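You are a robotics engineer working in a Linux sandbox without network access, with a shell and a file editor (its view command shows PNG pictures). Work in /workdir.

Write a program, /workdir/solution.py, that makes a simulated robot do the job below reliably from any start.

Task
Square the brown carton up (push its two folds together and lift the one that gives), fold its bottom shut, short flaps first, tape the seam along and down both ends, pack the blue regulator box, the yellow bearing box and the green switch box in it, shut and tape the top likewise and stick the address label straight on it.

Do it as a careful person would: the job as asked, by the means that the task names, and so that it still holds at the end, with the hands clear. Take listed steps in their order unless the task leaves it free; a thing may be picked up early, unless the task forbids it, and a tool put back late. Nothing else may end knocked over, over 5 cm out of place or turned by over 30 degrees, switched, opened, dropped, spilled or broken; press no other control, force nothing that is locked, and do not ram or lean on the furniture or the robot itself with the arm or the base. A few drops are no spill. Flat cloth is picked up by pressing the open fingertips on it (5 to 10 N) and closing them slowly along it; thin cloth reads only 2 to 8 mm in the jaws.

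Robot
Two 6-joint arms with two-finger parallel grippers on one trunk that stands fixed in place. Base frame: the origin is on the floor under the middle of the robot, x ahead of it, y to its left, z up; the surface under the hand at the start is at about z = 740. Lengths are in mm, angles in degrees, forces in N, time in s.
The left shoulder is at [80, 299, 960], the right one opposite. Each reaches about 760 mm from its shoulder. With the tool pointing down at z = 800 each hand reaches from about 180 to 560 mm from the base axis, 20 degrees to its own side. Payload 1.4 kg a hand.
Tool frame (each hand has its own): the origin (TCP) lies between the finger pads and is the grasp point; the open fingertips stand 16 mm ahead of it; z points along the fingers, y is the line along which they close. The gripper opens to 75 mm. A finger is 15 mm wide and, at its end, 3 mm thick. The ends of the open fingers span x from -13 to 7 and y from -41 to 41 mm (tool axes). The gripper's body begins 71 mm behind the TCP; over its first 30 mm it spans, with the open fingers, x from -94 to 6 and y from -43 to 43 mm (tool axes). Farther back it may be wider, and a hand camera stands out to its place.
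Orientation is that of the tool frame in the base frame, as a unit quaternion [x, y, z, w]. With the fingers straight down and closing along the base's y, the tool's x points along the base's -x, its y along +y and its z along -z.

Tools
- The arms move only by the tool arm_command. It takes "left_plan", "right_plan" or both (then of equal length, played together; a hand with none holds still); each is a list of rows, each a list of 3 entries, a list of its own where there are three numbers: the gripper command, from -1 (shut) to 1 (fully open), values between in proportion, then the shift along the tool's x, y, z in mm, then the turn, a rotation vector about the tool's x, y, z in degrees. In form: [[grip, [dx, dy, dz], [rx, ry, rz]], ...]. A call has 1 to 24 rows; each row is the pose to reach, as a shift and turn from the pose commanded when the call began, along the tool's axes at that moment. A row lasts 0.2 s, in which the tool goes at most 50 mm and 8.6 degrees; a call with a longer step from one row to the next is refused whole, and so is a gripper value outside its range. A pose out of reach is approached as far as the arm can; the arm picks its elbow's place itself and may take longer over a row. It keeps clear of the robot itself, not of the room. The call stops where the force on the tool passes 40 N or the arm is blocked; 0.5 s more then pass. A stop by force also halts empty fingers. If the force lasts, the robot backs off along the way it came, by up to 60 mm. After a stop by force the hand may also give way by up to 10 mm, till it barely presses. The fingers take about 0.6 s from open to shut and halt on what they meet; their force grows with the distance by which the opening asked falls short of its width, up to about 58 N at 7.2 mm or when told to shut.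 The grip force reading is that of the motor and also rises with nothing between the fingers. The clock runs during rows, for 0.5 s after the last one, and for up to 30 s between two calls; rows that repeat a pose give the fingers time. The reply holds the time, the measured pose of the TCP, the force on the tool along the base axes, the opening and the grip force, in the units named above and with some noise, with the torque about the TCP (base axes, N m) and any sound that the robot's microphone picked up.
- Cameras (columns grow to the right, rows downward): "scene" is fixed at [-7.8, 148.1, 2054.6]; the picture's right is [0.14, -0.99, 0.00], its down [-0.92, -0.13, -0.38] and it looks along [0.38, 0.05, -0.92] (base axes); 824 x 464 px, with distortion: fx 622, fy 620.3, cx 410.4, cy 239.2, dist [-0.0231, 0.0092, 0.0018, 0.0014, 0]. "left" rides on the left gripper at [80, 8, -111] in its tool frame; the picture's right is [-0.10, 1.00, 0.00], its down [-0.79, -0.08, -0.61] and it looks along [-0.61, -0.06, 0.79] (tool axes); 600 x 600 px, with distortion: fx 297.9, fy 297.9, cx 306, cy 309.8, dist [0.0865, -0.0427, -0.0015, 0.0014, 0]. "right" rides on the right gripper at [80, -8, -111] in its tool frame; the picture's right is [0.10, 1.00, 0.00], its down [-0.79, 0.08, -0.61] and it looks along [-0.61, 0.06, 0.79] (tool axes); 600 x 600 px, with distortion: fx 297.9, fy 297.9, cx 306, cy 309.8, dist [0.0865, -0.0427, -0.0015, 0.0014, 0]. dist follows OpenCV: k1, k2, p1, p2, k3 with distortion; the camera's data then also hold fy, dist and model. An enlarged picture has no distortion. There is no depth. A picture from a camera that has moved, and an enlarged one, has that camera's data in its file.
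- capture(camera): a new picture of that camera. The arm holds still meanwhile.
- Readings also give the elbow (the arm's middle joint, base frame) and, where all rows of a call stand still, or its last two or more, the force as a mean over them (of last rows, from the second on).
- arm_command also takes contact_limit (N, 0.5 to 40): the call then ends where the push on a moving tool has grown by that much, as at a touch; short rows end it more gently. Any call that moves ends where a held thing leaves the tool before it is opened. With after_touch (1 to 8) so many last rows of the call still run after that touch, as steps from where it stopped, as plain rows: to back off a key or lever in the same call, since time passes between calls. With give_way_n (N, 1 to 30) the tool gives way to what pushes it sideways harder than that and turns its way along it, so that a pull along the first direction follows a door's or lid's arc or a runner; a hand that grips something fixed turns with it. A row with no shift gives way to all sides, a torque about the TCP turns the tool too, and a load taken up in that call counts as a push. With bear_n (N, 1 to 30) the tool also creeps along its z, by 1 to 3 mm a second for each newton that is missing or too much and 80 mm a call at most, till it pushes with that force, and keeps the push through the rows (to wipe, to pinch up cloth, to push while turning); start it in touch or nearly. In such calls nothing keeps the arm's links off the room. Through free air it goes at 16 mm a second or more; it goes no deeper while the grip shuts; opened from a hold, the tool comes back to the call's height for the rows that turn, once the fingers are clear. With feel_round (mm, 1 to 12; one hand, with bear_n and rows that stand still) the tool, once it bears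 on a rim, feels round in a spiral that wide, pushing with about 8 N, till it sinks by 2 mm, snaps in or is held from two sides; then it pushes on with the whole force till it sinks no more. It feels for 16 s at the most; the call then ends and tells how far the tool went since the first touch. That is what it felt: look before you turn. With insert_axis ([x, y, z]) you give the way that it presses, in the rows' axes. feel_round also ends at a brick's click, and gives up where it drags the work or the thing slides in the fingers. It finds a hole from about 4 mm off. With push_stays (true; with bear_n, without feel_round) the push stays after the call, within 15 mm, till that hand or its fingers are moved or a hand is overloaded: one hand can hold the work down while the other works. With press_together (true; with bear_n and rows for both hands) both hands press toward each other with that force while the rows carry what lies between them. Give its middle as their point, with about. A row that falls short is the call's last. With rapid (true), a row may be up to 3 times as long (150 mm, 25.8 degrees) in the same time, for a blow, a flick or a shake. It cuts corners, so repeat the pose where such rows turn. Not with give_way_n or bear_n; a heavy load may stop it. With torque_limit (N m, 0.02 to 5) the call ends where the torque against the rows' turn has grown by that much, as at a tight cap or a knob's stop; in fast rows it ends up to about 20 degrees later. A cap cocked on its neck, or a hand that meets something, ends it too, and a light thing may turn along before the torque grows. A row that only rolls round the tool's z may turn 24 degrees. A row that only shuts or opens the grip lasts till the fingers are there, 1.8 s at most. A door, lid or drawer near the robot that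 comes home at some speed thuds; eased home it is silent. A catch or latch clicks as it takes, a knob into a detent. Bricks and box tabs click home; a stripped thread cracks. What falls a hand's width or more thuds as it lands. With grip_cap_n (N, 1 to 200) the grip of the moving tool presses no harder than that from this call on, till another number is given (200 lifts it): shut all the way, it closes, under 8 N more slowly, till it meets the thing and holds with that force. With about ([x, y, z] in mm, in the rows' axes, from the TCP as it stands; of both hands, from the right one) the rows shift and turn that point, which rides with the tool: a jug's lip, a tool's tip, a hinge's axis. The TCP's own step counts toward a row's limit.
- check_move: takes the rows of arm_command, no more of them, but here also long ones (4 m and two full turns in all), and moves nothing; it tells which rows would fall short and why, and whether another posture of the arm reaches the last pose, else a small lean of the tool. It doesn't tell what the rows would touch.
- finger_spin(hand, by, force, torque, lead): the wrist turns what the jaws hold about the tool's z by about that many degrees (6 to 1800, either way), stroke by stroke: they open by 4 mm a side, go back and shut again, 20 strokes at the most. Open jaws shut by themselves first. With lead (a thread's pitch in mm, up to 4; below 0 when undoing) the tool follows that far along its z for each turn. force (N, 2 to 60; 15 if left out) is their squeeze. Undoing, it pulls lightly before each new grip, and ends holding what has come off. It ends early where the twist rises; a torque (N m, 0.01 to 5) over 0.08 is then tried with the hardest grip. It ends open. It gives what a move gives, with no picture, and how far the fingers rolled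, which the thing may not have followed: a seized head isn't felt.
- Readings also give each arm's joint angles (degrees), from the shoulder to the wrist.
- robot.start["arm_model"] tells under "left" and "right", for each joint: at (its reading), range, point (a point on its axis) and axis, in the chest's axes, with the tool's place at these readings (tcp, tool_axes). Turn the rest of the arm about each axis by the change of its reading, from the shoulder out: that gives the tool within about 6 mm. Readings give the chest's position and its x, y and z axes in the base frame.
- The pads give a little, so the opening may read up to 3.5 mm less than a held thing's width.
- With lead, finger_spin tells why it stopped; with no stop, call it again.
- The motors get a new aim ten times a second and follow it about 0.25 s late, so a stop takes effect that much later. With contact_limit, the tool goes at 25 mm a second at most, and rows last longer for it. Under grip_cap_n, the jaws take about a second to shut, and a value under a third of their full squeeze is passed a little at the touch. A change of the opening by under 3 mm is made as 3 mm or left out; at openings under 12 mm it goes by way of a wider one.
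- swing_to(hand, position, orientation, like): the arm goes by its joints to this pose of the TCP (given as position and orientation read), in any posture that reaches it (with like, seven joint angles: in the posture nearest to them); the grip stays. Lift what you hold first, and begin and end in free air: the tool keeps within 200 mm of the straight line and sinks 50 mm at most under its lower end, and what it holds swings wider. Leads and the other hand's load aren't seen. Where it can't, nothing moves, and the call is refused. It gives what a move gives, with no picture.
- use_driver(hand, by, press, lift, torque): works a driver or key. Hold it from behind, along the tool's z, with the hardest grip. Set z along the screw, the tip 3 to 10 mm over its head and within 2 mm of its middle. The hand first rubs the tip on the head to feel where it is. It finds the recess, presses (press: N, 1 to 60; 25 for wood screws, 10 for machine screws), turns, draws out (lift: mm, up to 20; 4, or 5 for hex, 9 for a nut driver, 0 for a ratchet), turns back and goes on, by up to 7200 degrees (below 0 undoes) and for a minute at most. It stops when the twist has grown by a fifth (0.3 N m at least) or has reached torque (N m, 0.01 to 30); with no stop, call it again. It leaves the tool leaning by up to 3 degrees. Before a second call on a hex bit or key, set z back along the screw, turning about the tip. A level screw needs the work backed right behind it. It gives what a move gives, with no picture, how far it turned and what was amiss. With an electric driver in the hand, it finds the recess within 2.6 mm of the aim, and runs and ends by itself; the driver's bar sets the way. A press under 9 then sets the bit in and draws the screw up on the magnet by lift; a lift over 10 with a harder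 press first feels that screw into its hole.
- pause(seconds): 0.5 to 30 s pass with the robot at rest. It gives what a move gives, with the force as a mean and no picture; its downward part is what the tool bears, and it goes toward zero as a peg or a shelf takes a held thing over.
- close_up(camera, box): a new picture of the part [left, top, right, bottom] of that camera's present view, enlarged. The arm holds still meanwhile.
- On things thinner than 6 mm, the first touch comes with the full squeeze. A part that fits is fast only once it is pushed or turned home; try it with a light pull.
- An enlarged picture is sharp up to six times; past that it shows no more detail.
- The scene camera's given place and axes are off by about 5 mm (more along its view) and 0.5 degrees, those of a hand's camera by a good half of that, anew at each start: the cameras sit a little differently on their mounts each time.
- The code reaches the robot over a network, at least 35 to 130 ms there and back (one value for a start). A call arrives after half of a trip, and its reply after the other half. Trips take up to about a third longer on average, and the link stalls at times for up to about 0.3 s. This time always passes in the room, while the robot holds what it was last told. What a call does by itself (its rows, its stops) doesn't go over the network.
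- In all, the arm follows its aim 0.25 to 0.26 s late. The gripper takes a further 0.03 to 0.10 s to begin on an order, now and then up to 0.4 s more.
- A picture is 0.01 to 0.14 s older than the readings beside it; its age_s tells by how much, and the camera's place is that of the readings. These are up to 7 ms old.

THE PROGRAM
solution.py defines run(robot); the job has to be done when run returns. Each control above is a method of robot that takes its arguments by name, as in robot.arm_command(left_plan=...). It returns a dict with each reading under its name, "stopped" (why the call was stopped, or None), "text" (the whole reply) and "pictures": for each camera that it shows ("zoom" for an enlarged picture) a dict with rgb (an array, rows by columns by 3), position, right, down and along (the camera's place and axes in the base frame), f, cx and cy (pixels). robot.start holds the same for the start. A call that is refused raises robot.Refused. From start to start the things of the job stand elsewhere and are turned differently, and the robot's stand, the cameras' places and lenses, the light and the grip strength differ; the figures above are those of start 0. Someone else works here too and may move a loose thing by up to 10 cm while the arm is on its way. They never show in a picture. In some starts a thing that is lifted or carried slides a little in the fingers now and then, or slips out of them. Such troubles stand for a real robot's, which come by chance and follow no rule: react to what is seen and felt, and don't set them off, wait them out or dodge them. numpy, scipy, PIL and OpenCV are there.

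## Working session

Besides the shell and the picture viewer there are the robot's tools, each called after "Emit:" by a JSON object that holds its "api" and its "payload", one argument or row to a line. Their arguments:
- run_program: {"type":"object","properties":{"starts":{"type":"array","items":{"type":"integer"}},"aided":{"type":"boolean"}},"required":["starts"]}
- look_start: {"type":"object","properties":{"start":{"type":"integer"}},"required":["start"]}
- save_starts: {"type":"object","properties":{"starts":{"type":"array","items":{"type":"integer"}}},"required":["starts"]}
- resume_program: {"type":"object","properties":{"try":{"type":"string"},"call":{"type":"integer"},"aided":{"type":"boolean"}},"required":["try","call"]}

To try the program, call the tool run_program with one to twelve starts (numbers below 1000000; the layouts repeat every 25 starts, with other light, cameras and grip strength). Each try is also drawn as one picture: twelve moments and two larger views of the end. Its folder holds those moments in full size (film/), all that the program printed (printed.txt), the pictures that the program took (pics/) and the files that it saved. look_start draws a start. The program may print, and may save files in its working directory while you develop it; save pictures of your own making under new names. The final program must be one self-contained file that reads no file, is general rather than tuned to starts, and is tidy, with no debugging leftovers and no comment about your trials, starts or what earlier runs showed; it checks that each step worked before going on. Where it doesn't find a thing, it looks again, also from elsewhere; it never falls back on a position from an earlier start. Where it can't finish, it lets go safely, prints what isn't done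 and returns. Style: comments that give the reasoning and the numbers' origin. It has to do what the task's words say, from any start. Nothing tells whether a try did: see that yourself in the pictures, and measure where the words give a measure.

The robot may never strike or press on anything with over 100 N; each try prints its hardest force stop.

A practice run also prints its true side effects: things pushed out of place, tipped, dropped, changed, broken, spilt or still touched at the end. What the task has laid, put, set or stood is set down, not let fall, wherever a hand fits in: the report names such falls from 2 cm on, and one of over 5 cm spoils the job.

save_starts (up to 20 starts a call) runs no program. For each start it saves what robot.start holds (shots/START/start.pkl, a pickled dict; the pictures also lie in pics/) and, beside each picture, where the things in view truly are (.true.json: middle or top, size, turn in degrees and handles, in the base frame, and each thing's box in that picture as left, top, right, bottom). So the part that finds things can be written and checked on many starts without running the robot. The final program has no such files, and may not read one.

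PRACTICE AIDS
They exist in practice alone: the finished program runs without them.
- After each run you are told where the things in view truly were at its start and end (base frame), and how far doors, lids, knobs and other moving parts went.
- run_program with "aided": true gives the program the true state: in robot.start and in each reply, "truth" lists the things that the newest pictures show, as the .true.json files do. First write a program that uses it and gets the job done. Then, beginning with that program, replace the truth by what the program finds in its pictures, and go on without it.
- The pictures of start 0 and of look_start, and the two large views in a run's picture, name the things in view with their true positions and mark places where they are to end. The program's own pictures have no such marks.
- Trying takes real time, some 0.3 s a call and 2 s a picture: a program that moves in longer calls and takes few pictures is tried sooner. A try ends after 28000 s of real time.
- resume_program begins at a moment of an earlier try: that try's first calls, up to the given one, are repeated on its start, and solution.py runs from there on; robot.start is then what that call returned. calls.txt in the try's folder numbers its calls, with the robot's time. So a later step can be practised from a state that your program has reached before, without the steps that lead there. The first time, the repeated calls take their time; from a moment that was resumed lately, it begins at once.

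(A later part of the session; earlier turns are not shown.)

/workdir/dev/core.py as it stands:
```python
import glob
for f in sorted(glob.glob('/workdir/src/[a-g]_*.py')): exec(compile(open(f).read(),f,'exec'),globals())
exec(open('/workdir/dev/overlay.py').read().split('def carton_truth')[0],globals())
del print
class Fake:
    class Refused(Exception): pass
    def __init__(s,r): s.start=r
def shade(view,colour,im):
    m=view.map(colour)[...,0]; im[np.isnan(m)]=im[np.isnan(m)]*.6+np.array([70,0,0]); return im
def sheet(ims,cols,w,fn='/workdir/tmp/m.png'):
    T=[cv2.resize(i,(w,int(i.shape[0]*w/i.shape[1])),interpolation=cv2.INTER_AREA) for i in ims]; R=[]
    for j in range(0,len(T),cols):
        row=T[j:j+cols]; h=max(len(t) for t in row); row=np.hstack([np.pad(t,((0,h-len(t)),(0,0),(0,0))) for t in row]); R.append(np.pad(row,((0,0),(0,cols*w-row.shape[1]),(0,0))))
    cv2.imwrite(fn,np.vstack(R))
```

```bash
cd /workdir; python3 dev/tapes.py 082_start70 082_start67 082_start69:1,3 082_start52:1,3; sed -n 518,664p runs/082_start67/log.txt | grep -v "place\|^--" | grep "see\|STEP\|!!\|##\|roller" | cut -c1-140
```

```text
12
STEP 665 t=1190 [21] tape  #1
  see 671 Carton#1 slr s=0.94 [462.9 -50.6  16.   90.   55.1  54.   88.   88. ] (0.5s) TRUE 
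  see 673 Gun#0 s s=0.84 [ 401.4 -422.4  -71.8] (0.2s) TRUE 
  see 677 Gun#0 sr s=0.81 [ 399.6 -427.1  -72.2] (0.2s) TRUE 
STEP 687 t=1222 [21] move_gun  #1
  see 690 Gun#0 s s=0.85 [ 434.5 -465.1  -90. ] (0.1s) TRUE 
  see 693 Carton#0 slr s=0.91 [462.9 -50.2  16.   90.   54.9  53.9  88.   88. ] (0.4s) TRUE 
  see 697 Carton#0 slr s=0.91 [462.9 -48.9  15.7  90.6  54.4  53.6  88.   88. ] (0.4s) TRUE 
  see 706 Carton#0 sr s=0.93 [462.7 -49.1  16.   90.6  90.1  90.   90.   90. ] (0.3s) TRUE 
  see 709 Gun#0 sr s=0.81 [ 432.1 -465.2  -90. ] (0.2s) TRUE 
         roller [   8.4 -180.    21.7]
         roller [  10.1 -162.8  -56.6]
         roller [   7.7 -132.   -62.4]
     !! 719 heard: rip, snap, rip
         roller [   2.  -129.9  -21.5]
         roller [   2.5 -131.1  -12.8]
     !! 722 heard: rip
         roller [   3.5 -131.8   -9. ]
         roller [   3.7 -132.2   -1.5]
         roller [   5.5 -132.5    4.8]
         roller [   6.1 -123.3   16.7]
         roller [  7.9 -47.5  16.3]
         roller [  7.9 -47.1  16.8]
         roller [  8.2 -46.7  17.2]
     !! 729 heard: snap
         roller [ 14.  100.7  18.6]
         roller [  5.7 139.4  -6.6]
         roller [12.7  3.7 77.5]
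STEP 738 t=1314 [21] tape  #2
  see 742 Carton#1 slr s=0.89 [ 479.  -101.4    8.8   90.1   43.6   53.9   85.9   85.4] (0.6s) TRUE 
  see 748 Carton#0 slr s=0.96 [ 478.  -100.3    8.6   90.1   42.7   53.1   85.9   85.4] (0.4s) TRUE 
  see 759 Carton#0 slr s=0.92 [464.9 -55.7  15.7  90.2  44.1  53.9  84.1  81.8] (0.9s) TRUE 
STEP 760 t=1349 [21] move_gun  #0
  see 761 Gun#0 s s=0.85 [ 432.9 -474.2  -89. ] (0.1s) TRUE 
  see 765 Carton#0 slr s=0.93 [464.3 -55.3  15.6  90.6  44.   53.7  82.2  81.6] (0.4s) TRUE 
  see 774 Carton#0 sr s=0.88 [464.6 -55.4  15.8  90.6  90.1  90.   90.   90. ] (0.3s) TRUE 
  see 777 Gun#0 sr s=0.83 [ 430.8 -473.3  -89.2] (0.2s) TRUE 
         roller [   8.2 -179.    21.5]
         roller [  10.5 -162.5  -55.3]
     !! 786 heard: rip
         roller [   6.7 -130.4  -63.5]
     !! 787 heard: rip, snap, rip
         roller [   0.1 -127.9  -20.5]
     !! 789 heard: rip
         roller [   0.7 -129.   -14.3]
         roller [   2.4 -130.1   -9.4]
         roller [   3.1 -130.6   -2.7]
         roller [   5.4 -123.1   10.5]
     !! 793 heard: rip, rip, rip
         roller [  3.6 -45.1  12.3]
         roller [  3.7 -45.   12.6]
         roller [  3.6 -44.8  12.6]
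     !! 796 heard: rip, rip, rip
         roller [ 6.6 97.3 13.8]
     !! 798 heard: rip, snap
         roller [  1.  142.5 -13.6]
         roller [11.6  2.7 77.3]
STEP 805 t=1431 [21] tape  #3
```

View /workdir/tmp/m.png

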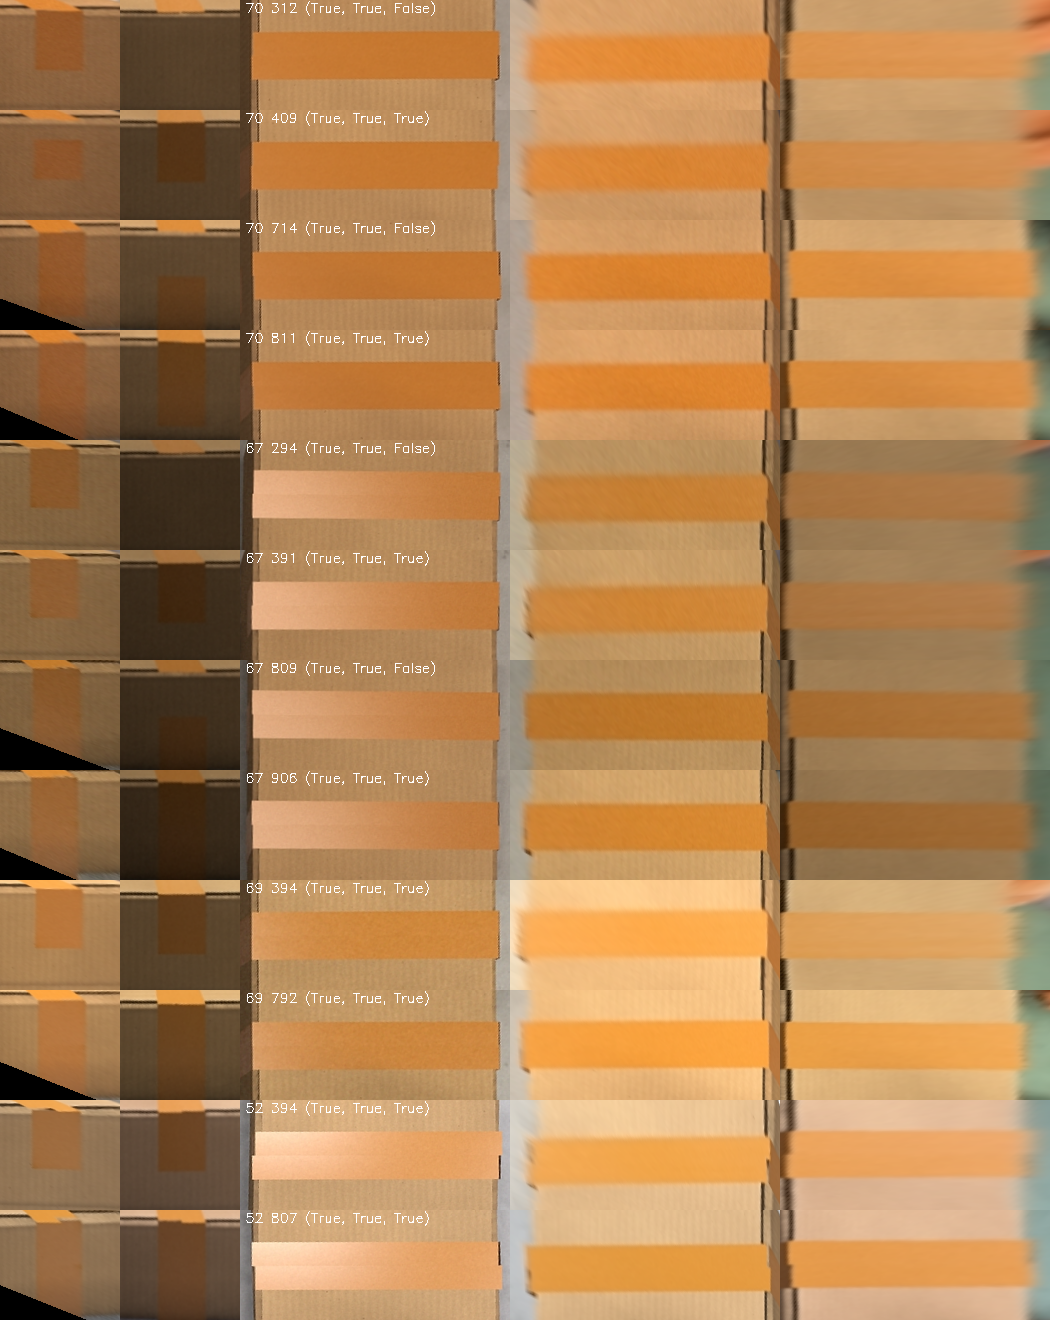

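```bash
cd /workdir && wc -l src/*.py && cat dev/build.sh
```

```text
  119 src/a_geometry.py
  336 src/b_arms.py
  376 src/c_vision.py
  209 src/d_things.py
  156 src/e_job.py
  796 src/f_steps.py
   40 src/g_run.py
 2032 total
#!/bin/bash
# build.sh            -> final solution.py ; build.sh 'dict(until=5)' [extra.py] -> dev build
cd /workdir; cat src/[a-g]_*.py > solution.py
if [ -n "$1" ]; then cat dev/overlay.py >> solution.py; echo "OPT.update($1)" >> solution.py; [ -n "$2" ] && cat $2 >> solution.py; fi
python3 -m py_compile solution.py && python3 -m pyflakes solution.py 2>/dev/null | grep -v "imported but unused\|redefinition" | head
```

```bash
cd /workdir && cat -n src/f_steps.py | sed -n 380,720p
```

```text
   380	    arms.travel(jaws=SHUT, **both(lambda side: hand(side, way[0], 30, height=100)))
   381	    job.confirm(carton)
   382	    job.expect(after)
   383	    arms.move(**both(lambda side: hand(side, way[0], 15)))
   384	    # 10 N on each wall carry its 1.2 N surely, and still let it turn.
   385	    arms.move(speed=50, **both(lambda side: [hand(side, way[0], 0, force) for force in (0, 3, 10)]))
   386	    arms.move(speed=60, wait=0.6, **both(lambda side: [hand(side, row, 0, 10, 1) for row in way[1:3]]))
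   387	    arms.move(speed=60, **both(lambda side: [
   388	        hand(side, row, 0, 10, bear) for row, bear in zip(way[3:], (0.8, 0.5, 0))]))
   389	    arms.move(speed=80, **both(lambda side: hand(side, way[-1], 25)))
   390	    arms.move(**both(lambda side: hand(side, way[-1], 40, height=100)))
   391	
   392	
   393	# ---------------------------------------------------------------------------- folding the flaps
   394	
   395	def edge_force(inward, angle, stiffness):
   396	    """The force on a flap's edge that holds it at this angle.
   397	
   398	    A crease (N m per radian) yields past 11 degrees, to 0.36 of its stiffness. The untaped
   399	    carton shears under any level push, so the force is as nearly downward as 7.5 N allow.
   400	    """
   401	    bend = max(angle, 6)
   402	    across = stiffness * np.radians(min(bend, 11 + 0.36 * (bend - 11))) / FLAP * 1000
   403	    across = min(across, 8.8)  # any more, the wrist trails so far that the robot takes it for blocked
   404	    along = min(across * cosd(angle) / sind(max(angle, 1)), np.sqrt(max(7.5 ** 2 - across ** 2, 0)))
   405	    return (across * (cosd(angle) * inward - sind(angle) * Z)
   406	            - max(along, 0) * (sind(angle) * inward + cosd(angle) * Z))
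   407	
   408	
   409	def on_edge(side, carton, flap, angle, share=1, height=0, yaw=0, lane=0):
   410	    """A hand with the straight side of its shut fingers across a flap's edge."""
   411	    crease, inward = carton.crease(flap)
   412	    outward = sind(angle) * Z - cosd(angle) * inward
   413	    edge = crease + FLAP * (sind(angle) * inward + cosd(angle) * Z) + 1.5 * min(1, angle / 45) * outward
   414	    if flap == "far":  # it can only be drawn toward the hand
   415	        heading, slant = -inward, np.interp(angle, (0, 40, 90), (68, 62, 52))
   416	    else:
   417	        heading, slant = inward, np.interp(angle, (0, 45, 90, 112, 135, 150), (78, 72, 60, 50, 34, 22))
   418	    R = rot(Z, yaw) @ axes(sind(slant) * heading - cosd(slant) * Z, -Z)
   419	    point = np.subtract(FINGER_BACK, (0, 0, np.interp(angle, (0, 90), (20, 14))))
   420	    T = with_point(edge + height * Z + lane * carton.frame[:3, 0], R, point)
   421	    force = edge_force(inward, angle, 1.15 if flap in ("near", "far") else 0.72)
   422	    return pressing(side, T, share * force, point)
   423	
   424	
   425	def fold_short_flaps(job):
   426	    """Fold both at once, so that their pushes cancel, and as far in as they go."""
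   427	    arms, carton = job.arms, job.look()
   428	    if min(carton.angle("left"), carton.angle("right")) > 70:
   429	        return True
   430	
   431	    def hand(side, angle, share=1, height=0):
   432	        yaw = SIGN[side] * np.interp(angle, (30, 90), (20, 6))
   433	        # Over the packed boxes the fingers have room only beyond the middle.
   434	        return on_edge(side, carton, side, angle, share, height, yaw, 20 if carton.other_end else 0)
   435	
   436	    arms.travel(jaws=SHUT, **both(lambda side: hand(side, 0, 0, 40)))
   437	    job.confirm(carton)
   438	    job.expect(carton.but(left=88, right=88))
   439	    arms.move(speed=30, **both(lambda side: [hand(side, 0, 0, -5), hand(side, 0)]))
   440	    # Held for 7 s at their stop, they spring back just to level and let the long flaps pass.
   441	    angles = (10, 20, 30, 45, 60, 75, 90, 105, 120, 130, 138)
   442	    arms.move(speed=50, wait=7, **both(lambda side: [hand(side, angle) for angle in angles]))
   443	    # Shut flaps are hard to see, but the fingers tell: at the stop they are 80 mm below the rim.
   444	    depths = both(lambda side: carton.height - at(arms.where(side), FINGERTIP)[2])
   445	    job.expect(carton.but(**both(lambda side: np.interp(depths[side], (35, 70), (60, 88)))))
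   446	    arms.move(speed=100, **both(lambda side: [hand(side, angle, 0, 3) for angle in (138, 120, 100, 80)]
   447	                                + [hand(side, 60, 0, 70)]))
   448	
   449	
   450	# Any nearer, the hand on the near flap would meet the trunk. Folding draws it 25 mm toward the edge.
   451	FOLDING_PLACE = (440, -30, 10, 125)
   452	
   453	
   454	def fold_long_flap(job, flap):
   455	    """Fold it shut once. It springs back half way, low enough for one hand to shut both."""
   456	    if job.look().angle(flap) > 38:
   457	        return True
   458	    job.do(place, *FOLDING_PLACE, 15 if flap == "near" else 35)
   459	    arms, carton = job.arms, job.carton
   460	    side, yaw = ("right", 15) if flap == "near" else ("left", -30)
   461	
   462	    def hand(angle, share=1, height=0):
   463	        return {side: on_edge(side, carton, flap, angle, share, height, yaw)}
   464	
   465	    def way(angles, *manner):
   466	        return {side: [hand(angle, *manner)[side] for angle in angles]}
   467	
   468	    start = max(carton.angle(flap), 0)
   469	    arms.travel(jaws={side: 0}, **hand(start, 0, 45))
   470	    job.confirm(carton)
   471	    job.expect(carton.but(**{flap: 48}), carton.but(**{flap: 25}))
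   472	    arms.move(**hand(start, 0, 15))
   473	    arms.move(speed=40, **hand(start, 0, -5))
   474	    angles = [start] + [angle for angle in (5, 10, 15, 20, 30, 40, 50, 60, 70, 80, 90) if angle > start]
   475	    arms.move(speed=50, wait=4, **way(angles))
   476	    arms.move(**way((80, 60, 40), 0, 10))
   477	    arms.move(**hand(30, 0, 50))
   478	
   479	
   480	# ---------------------------------------------------------------------------- taping
   481	
   482	TAPING_PLACE = (425, -50, 17)  # here the gun reaches from the right end wall to the far edge
   483	
   484	
   485	def holder(S, height, force=0, across=0):
   486	    """The left hand, its jaws across the seam. It also leans against the gun, which would tip the carton."""
   487	    point = (-5, 0, 16)
   488	    R = S[:3, :3] @ rot(X, -np.interp(height, (0, 90), (20, 32))) @ axes(-Z, Y)
   489	    return pressing("left", with_point(at(S, (across, 60, height)), R, point),
   490	                    -force * (Z + S[:3, 1] / 7), point)
   491	
   492	
   493	def hold_shut(job, carton):
   494	    """Press both long flaps down with the left hand, one finger on each, beside the tape's lane."""
   495	    arms, S = job.arms, carton.frame
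   496	    between_edges = FLAP * (sind(carton.angle("near")) - sind(carton.angle("far"))) / 2
   497	    arms.travel(left=holder(S, 95), jaws={"left": 75})
   498	    job.confirm(carton)
   499	    stages = [(45, 0, 75), (30, 4, 72), (20, 10, 66), (8, 18, 60)]  # height, force and opening
   500	    if carton.taped:
   501	        stages = [(-4, 0, 56), (0, 8, 56)]
   502	    arms.settle("left", holder(S, stages[0][0] + 25, 0, between_edges))
   503	    # The creases need 12 N; the rest keeps the carton from sliding under the gun.
   504	    for height, force, opening in stages + [(0, 27, 56)]:
   505	        arms.move(left=holder(S, height, force, between_edges * height / 45), jaws={"left": opening},
   506	                  speed=60)
   507	    if at(inverse(S) @ arms.where("left"), FINGERTIP)[2] > 12:
   508	        raise Setback("the long flaps do not go down")
   509	
   510	
   511	def run_gun(job, S):
   512	    """Roll tape up the right end wall and along the seam, and cut it at the far edge."""
   513	    arms = job.arms
   514	    seam = S[:3, 1]
   515	    wall = -HALF_LENGTH - 12  # the roller's middle when it touches the wall
   516	
   517	    def roller_at(along, height, lean, push=0, down=0):
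   518	        """The gun nose down, its handle `lean` ahead; the roller pushes along the seam and down."""
   519	        place = at(S, (across, along, height))
   520	        G = with_point(place, axes(np.cross(Z, seam), -sind(lean) * seam - cosd(lean) * Z), Gun.ROLLER)
   521	        return holding_gun(job, G, (place, down * Z - push * seam))
   522	
   523	    def roller():
   524	        return at(inverse(S) @ arms.where("right") @ inverse(TAPING_GRASP), Gun.ROLLER)
   525	
   526	    across = 5  # the gun's weight bends the wrist, which brings the roller so much nearer
   527	    arms.travel(right=roller_at(wall - 40, 20, -12))
   528	    # The tape takes hold only within 15 mm of the seam; it is then heard to rip off the roll.
   529	    for across in (5, 17, -7):
   530	        arms.move(right=[roller_at(wall - 25, height, -12) for height in (-15, -65)], speed=80)
   531	        arms.move(right=[roller_at(wall, -65, -12), roller_at(wall, -65, -12, 5)], speed=30)
   532	        wall = roller()[1]
   533	        arms.move(right=[roller_at(wall, height, -12, 6.5) for height in (-65, -15)], speed=40)
   534	        if arms.heard("rip"):
   535	            break
   536	    else:  # the gun may have slid in the jaws, so it is put down and taken anew
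   537	        arms.move(right=[roller_at(wall - 25, -15, -12), roller_at(wall - 40, 40, -12)], speed=80)
   538	        raise Setback("the tape does not take hold")
   539	    # At the top edge the push would fling the roller off the carton, so it creeps up and eases.
   540	    for height in range(-8, 35, 6):
   541	        arms.move(right=roller_at(wall, height, -12, np.interp(height, (-8, 10), (5, 2))), speed=30)
   542	        if roller()[2] > 5:
   543	            break
   544	    arms.move(right=[roller_at(-112, 13, -8, 1, 1), roller_at(-105, 11, -5, 0, 6),
   545	                     roller_at(-40, 11, 5, 0, 6)], speed=40)
   546	    if roller()[1] < -70:
   547	        raise Setback("the gun did not get over the edge")
   548	    # By now the tape holds the flaps, and the left hand is in the way.
   549	    arms.move(left=[holder(S, 0), pose(20 * seam) @ holder(S, 50)], speed=60)
   550	    arms.rest("left")
   551	    arms.move(right=roller_at(105, 11, 5, 0, 6), speed=60)
   552	    # As the roller drops over the edge, the blade behind it comes down on the tape.
   553	    arms.move(right=[roller_at(140, 11, 5, 0, 3)] + [roller_at(142, -12, 5, 0, down) for down in (2, 6)],
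   554	              speed=40)
   555	    arms.move(right=[roller_at(145, 40, 5), roller_at(0, 70, 0)], speed=80)
   556	
   557	
   558	def tape_seen(job):
   559	    """Whether tape lies down the right end wall, along the seam and down the left end wall.
   560	
   561	    Shade and glare change its colour, but it stays warmer than the board beside it, by 0.23 or more.
   562	    """
   563	    S = job.carton.frame
   564	
   565	    def taped(points, normal):
   566	        rows = at(S, np.add(points, np.multiply.outer((-8, 8, -42, 42), X)[:, None]))
   567	        contrast = np.zeros(len(points))
   568	        for view in job.seen:
   569	            if unit(view.place()[:3, 3] - rows.mean((0, 1))) @ normal > 0.22:
   570	                warmth = sample(view.map("warmth"), view.project(rows))[..., 0]
   571	                contrast = np.fmax(contrast, warmth[:2].mean(0) - warmth[2:].mean(0))
   572	        return np.mean(contrast > 0.15) > 0.7
   573	
   574	    right, left = [taped([(0, s * HALF_LENGTH, -depth) for depth in range(12, 43, 3)], s * S[:3, 1])
   575	                   for s in (-1, 1)]
   576	    return right, taped([(0, along, 0) for along in range(-110, 111, 5)], Z), left
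   577	
   578	
   579	def tape(job):
   580	    """The gun lays tape well only up a wall, so each end gets a stroke, with a half turn between."""
   581	    if job.look().taped:
   582	        if not tape_seen(job)[0]:
   583	            job.do(place, *TAPING_PLACE)  # where the cameras see both ends
   584	        right, seam, left = tape_seen(job)
   585	        if right and seam and left:
   586	            return True
   587	        if right:
   588	            job.carton.values[2] += 180  # it looks the same both ways round
   589	    job.do(place, *TAPING_PLACE)
   590	    job.do(move_gun, GUN_PARK)
   591	    carton = job.look()
   592	    hold_shut(job, carton)
   593	    shut = Carton([*carton.values[:4], 90, 90, 90, 90], other_end=carton.other_end, taped=True)
   594	    job.expect(shut)
   595	    job.sight(shut)
   596	    take_gun(job, TAPING_GRASP)
   597	    run_gun(job, shut.frame)
   598	    put_gun(job, GUN_PARK)
   599	
   600	
   601	# ---------------------------------------------------------------------------- packing
   602	
   603	def find_boxes(job):
   604	    for box in job.boxes:
   605	        find_box(job, box)
   606	    return True
   607	
   608	
   609	def find_box(job, box):
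   610	    """Look for a box. Beyond the work area, only the table as far as the boxes is known to be free."""
   611	    job.find(box, radius=300, turn=90)
   612	    job.fence(box.faces(box.values)[..., 1].max() + 8)
   613	
   614	
   615	def packing_place(job):
   616	    """Within 390 mm of the left shoulder, or the hand would not reach over the rim."""
   617	    x = job.on_table(395, 100, 60)
   618	    return x, min(100 + 1.8 * (x - 395), 170), 0
   619	
   620	
   621	def surroundings(job, box, place):
   622	    """The blocks round a box, with the carton at this place give or take 20 mm."""
   623	    T, half = job.carton.but(place).block()
   624	    others = [block for name, block in job.arms.blocks.items() if name not in (box.name, "carton")]
   625	    return others + [(T, half + 20)]
   626	
   627	
   628	def box_grasp(job, box, place):
   629	    """The most upright grasp of a box that is in reach and has room, and its tilt; or None."""
   630	    height = box.size[2] / 2
   631	    blocks = surroundings(job, box, place)
   632	    on_tool = np.vstack([hand_balls(box.opening), CAMERA_BALLS])
   633	    other_arm = arm_balls("right", joints_for("right", REST["right"]))
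   634	    turns = range(0, 360, 90 if box.size[0] == box.size[1] else 180)
   635	    choices = itertools.product(range(-55, 56, 5), range(-15, 16, 5), (0, 8, -8), turns)
   636	    for tilt, crook, skew, turn in sorted(choices, key=lambda c: np.abs(c[:3]) @ (0.1, 0.25, 0.2) + 3 * bool(c[0])):
   637	        # The fingertips stay 4 mm above the table; the box aligns itself between the jaws.
   638	        grasp = pose((0, 0, max(height - 14, 20 - height) + 0.4 * abs(crook)),
   639	                     rot(Z, turn + skew) @ rot(X, crook) @ DOWN @ rot(Y, tilt))
   640	        way = [raised(box.frame @ grasp, up) for up in (0, 50)]
   641	        if min(margin("left", T) for T in way) > 5:
   642	            balls = np.vstack([moved_balls(way[0], on_tool), arm_balls("left", joints_for("left", way[0]))])
   643	            if clearance(balls, blocks, other_arm) > -2:  # the balls are fatter than the hand
   644	                return grasp, tilt
   645	    return None, None
   646	
   647	
   648	def draw_nearer(job, box):
   649	    """Hook the fingers over the far upper edge of a box that cannot be grasped, and pull it in.
   650	
   651	    A far one comes toward the shoulder, for the reach's sake; a near one not toward the table's edge.
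   652	    """
   653	    arms, B = job.arms, box.frame
   654	    outward = unit((B[:3, 3] - arm_base("left") - np.interp(B[0, 3], (450, 650), (380, 0)) * X) * (1, 1, 0))
   655	    reach = (box.size[:2] / 2 / (np.abs(outward @ B[:3, :2]) + 1e-6)).min()
   656	    point = (7, 0, 2)
   657	    T = with_point(at(B, (0, 0, box.size[2] / 2)) + (reach + 8) * outward,
   658	                   axes(sind(50) * outward - cosd(50) * Z, -outward), point)
   659	    pulled = pose(-115 * outward) @ T
   660	    arms.travel(left=pose(45 * Z - 15 * outward) @ T, jaws={"left": 25})
   661	    job.confirm(box)
   662	    arms.move(left=[raised(T, 10), T, pressing("left", T, -2 * Z, point)], speed=50)
   663	    arms.move(left=pressing("left", pulled, -2 * Z - 2 * outward, point), speed=60)
   664	    box.values[:2] -= 100 * outward[:2]
   665	    arms.move(left=[pose(8 * outward + 10 * Z) @ pulled, raised(pulled, 60)])
   666	
   667	
   668	def take_box(job, box, grasp):
   669	    """Lift a box; returns by how much the hand is off its middle, along the tool's x."""
   670	    grip(job, "left", box, grasp, box.opening, 20, 50)  # 20 N hold it surely and do not dent it
   671	    off = at(inverse(box.frame @ grasp), job.arms.where("left")[:3, 3])[0]
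   672	    job.arms.move(left=raised(box.frame @ grasp, 50))
   673	    return off
   674	
   675	
   676	def put_box_down(job):
   677	    """Set the held box down where it can be taken from straight above, well clear of the rest."""
   678	    arms = job.arms
   679	    box, grasp = job.held["left"]
   680	    blocks = surroundings(job, box, packing_place(job)) + [job.carton.block()]
   681	    places = [spot(job.on_table(x, y, 55), y, yaw, box.height) for x in range(350, 511, 20)
   682	              for y in range(300, 481, 20) for yaw in (0, 90, 180, 270)]
   683	    places = [B for B in places if (B @ grasp)[1, 1] > 0.9 and margin("left", B @ grasp) > 3]
   684	    B = max(places, key=lambda B: min(
   685	        [norm(np.maximum(np.abs(at(inverse(T), B[:3, 3])) - half, 0)) for T, half in blocks]
   686	        + [110]) - 0.1 * B[0, 3])
   687	    arms.travel(left=leaned("left", raised(B @ grasp, 50)))
   688	    arms.move(left=B @ grasp, speed=60)
   689	    job.let_go("left", box.opening)
   690	    arms.move(left=leaned("left", raised(B @ grasp, 60)))
   691	
   692	
   693	def fetch(job, box):
   694	    """Bring a box nearer to where it can be taken from straight above."""
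   695	    y = box.values[1]
   696	    if y < job.carton.values[1] + HALF_LENGTH + 75:
   697	        job.do(place, job.before_feeder(425), np.clip(y - 240, -120, -10), 0)
   698	    grasp = box_grasp(job, box, job.carton.values[:3])[0]
   699	    if grasp is None:
   700	        return draw_nearer(job, box)
   701	    take_box(job, box, grasp)
   702	    put_box_down(job)
   703	
   704	
   705	def pack(job, box, lane, floor):
   706	    """Set a box into the carton, `lane` beyond its middle and `floor` above the table."""
   707	    arms = job.arms
   708	    find_box(job, box)
   709	    grasp, tilt = box_grasp(job, box, packing_place(job))
   710	    # A tilted hand would not fit into the carton, and an arm that reaches behind it leans on the flaps.
   711	    if grasp is None or tilt or box.values[1] < packing_place(job)[1] + HALF_LENGTH + 50:
   712	        return fetch(job, box)
   713	    job.do(place, *packing_place(job), 60)
   714	    off = take_box(job, box, grasp)
   715	    # The hand is 86 mm wide, so it leans toward the carton's middle.
   716	    crook = -8 * np.sign(lane)
   717	    T = spot(*job.carton.values[:3]) @ pose((lane, 0, floor + box.size[2] / 2 + grasp[2, 3] + 2),
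   718	                                             rot(Y, crook) @ axes(-Z, Y)) @ pose((off, 0, 0))
   719	    above = [leaned("left", pose((*T[:2, 3], TABLE + up), T[:3, :3])) for up in (232, 140)]
   720	    arms.travel(left=above[0])
```

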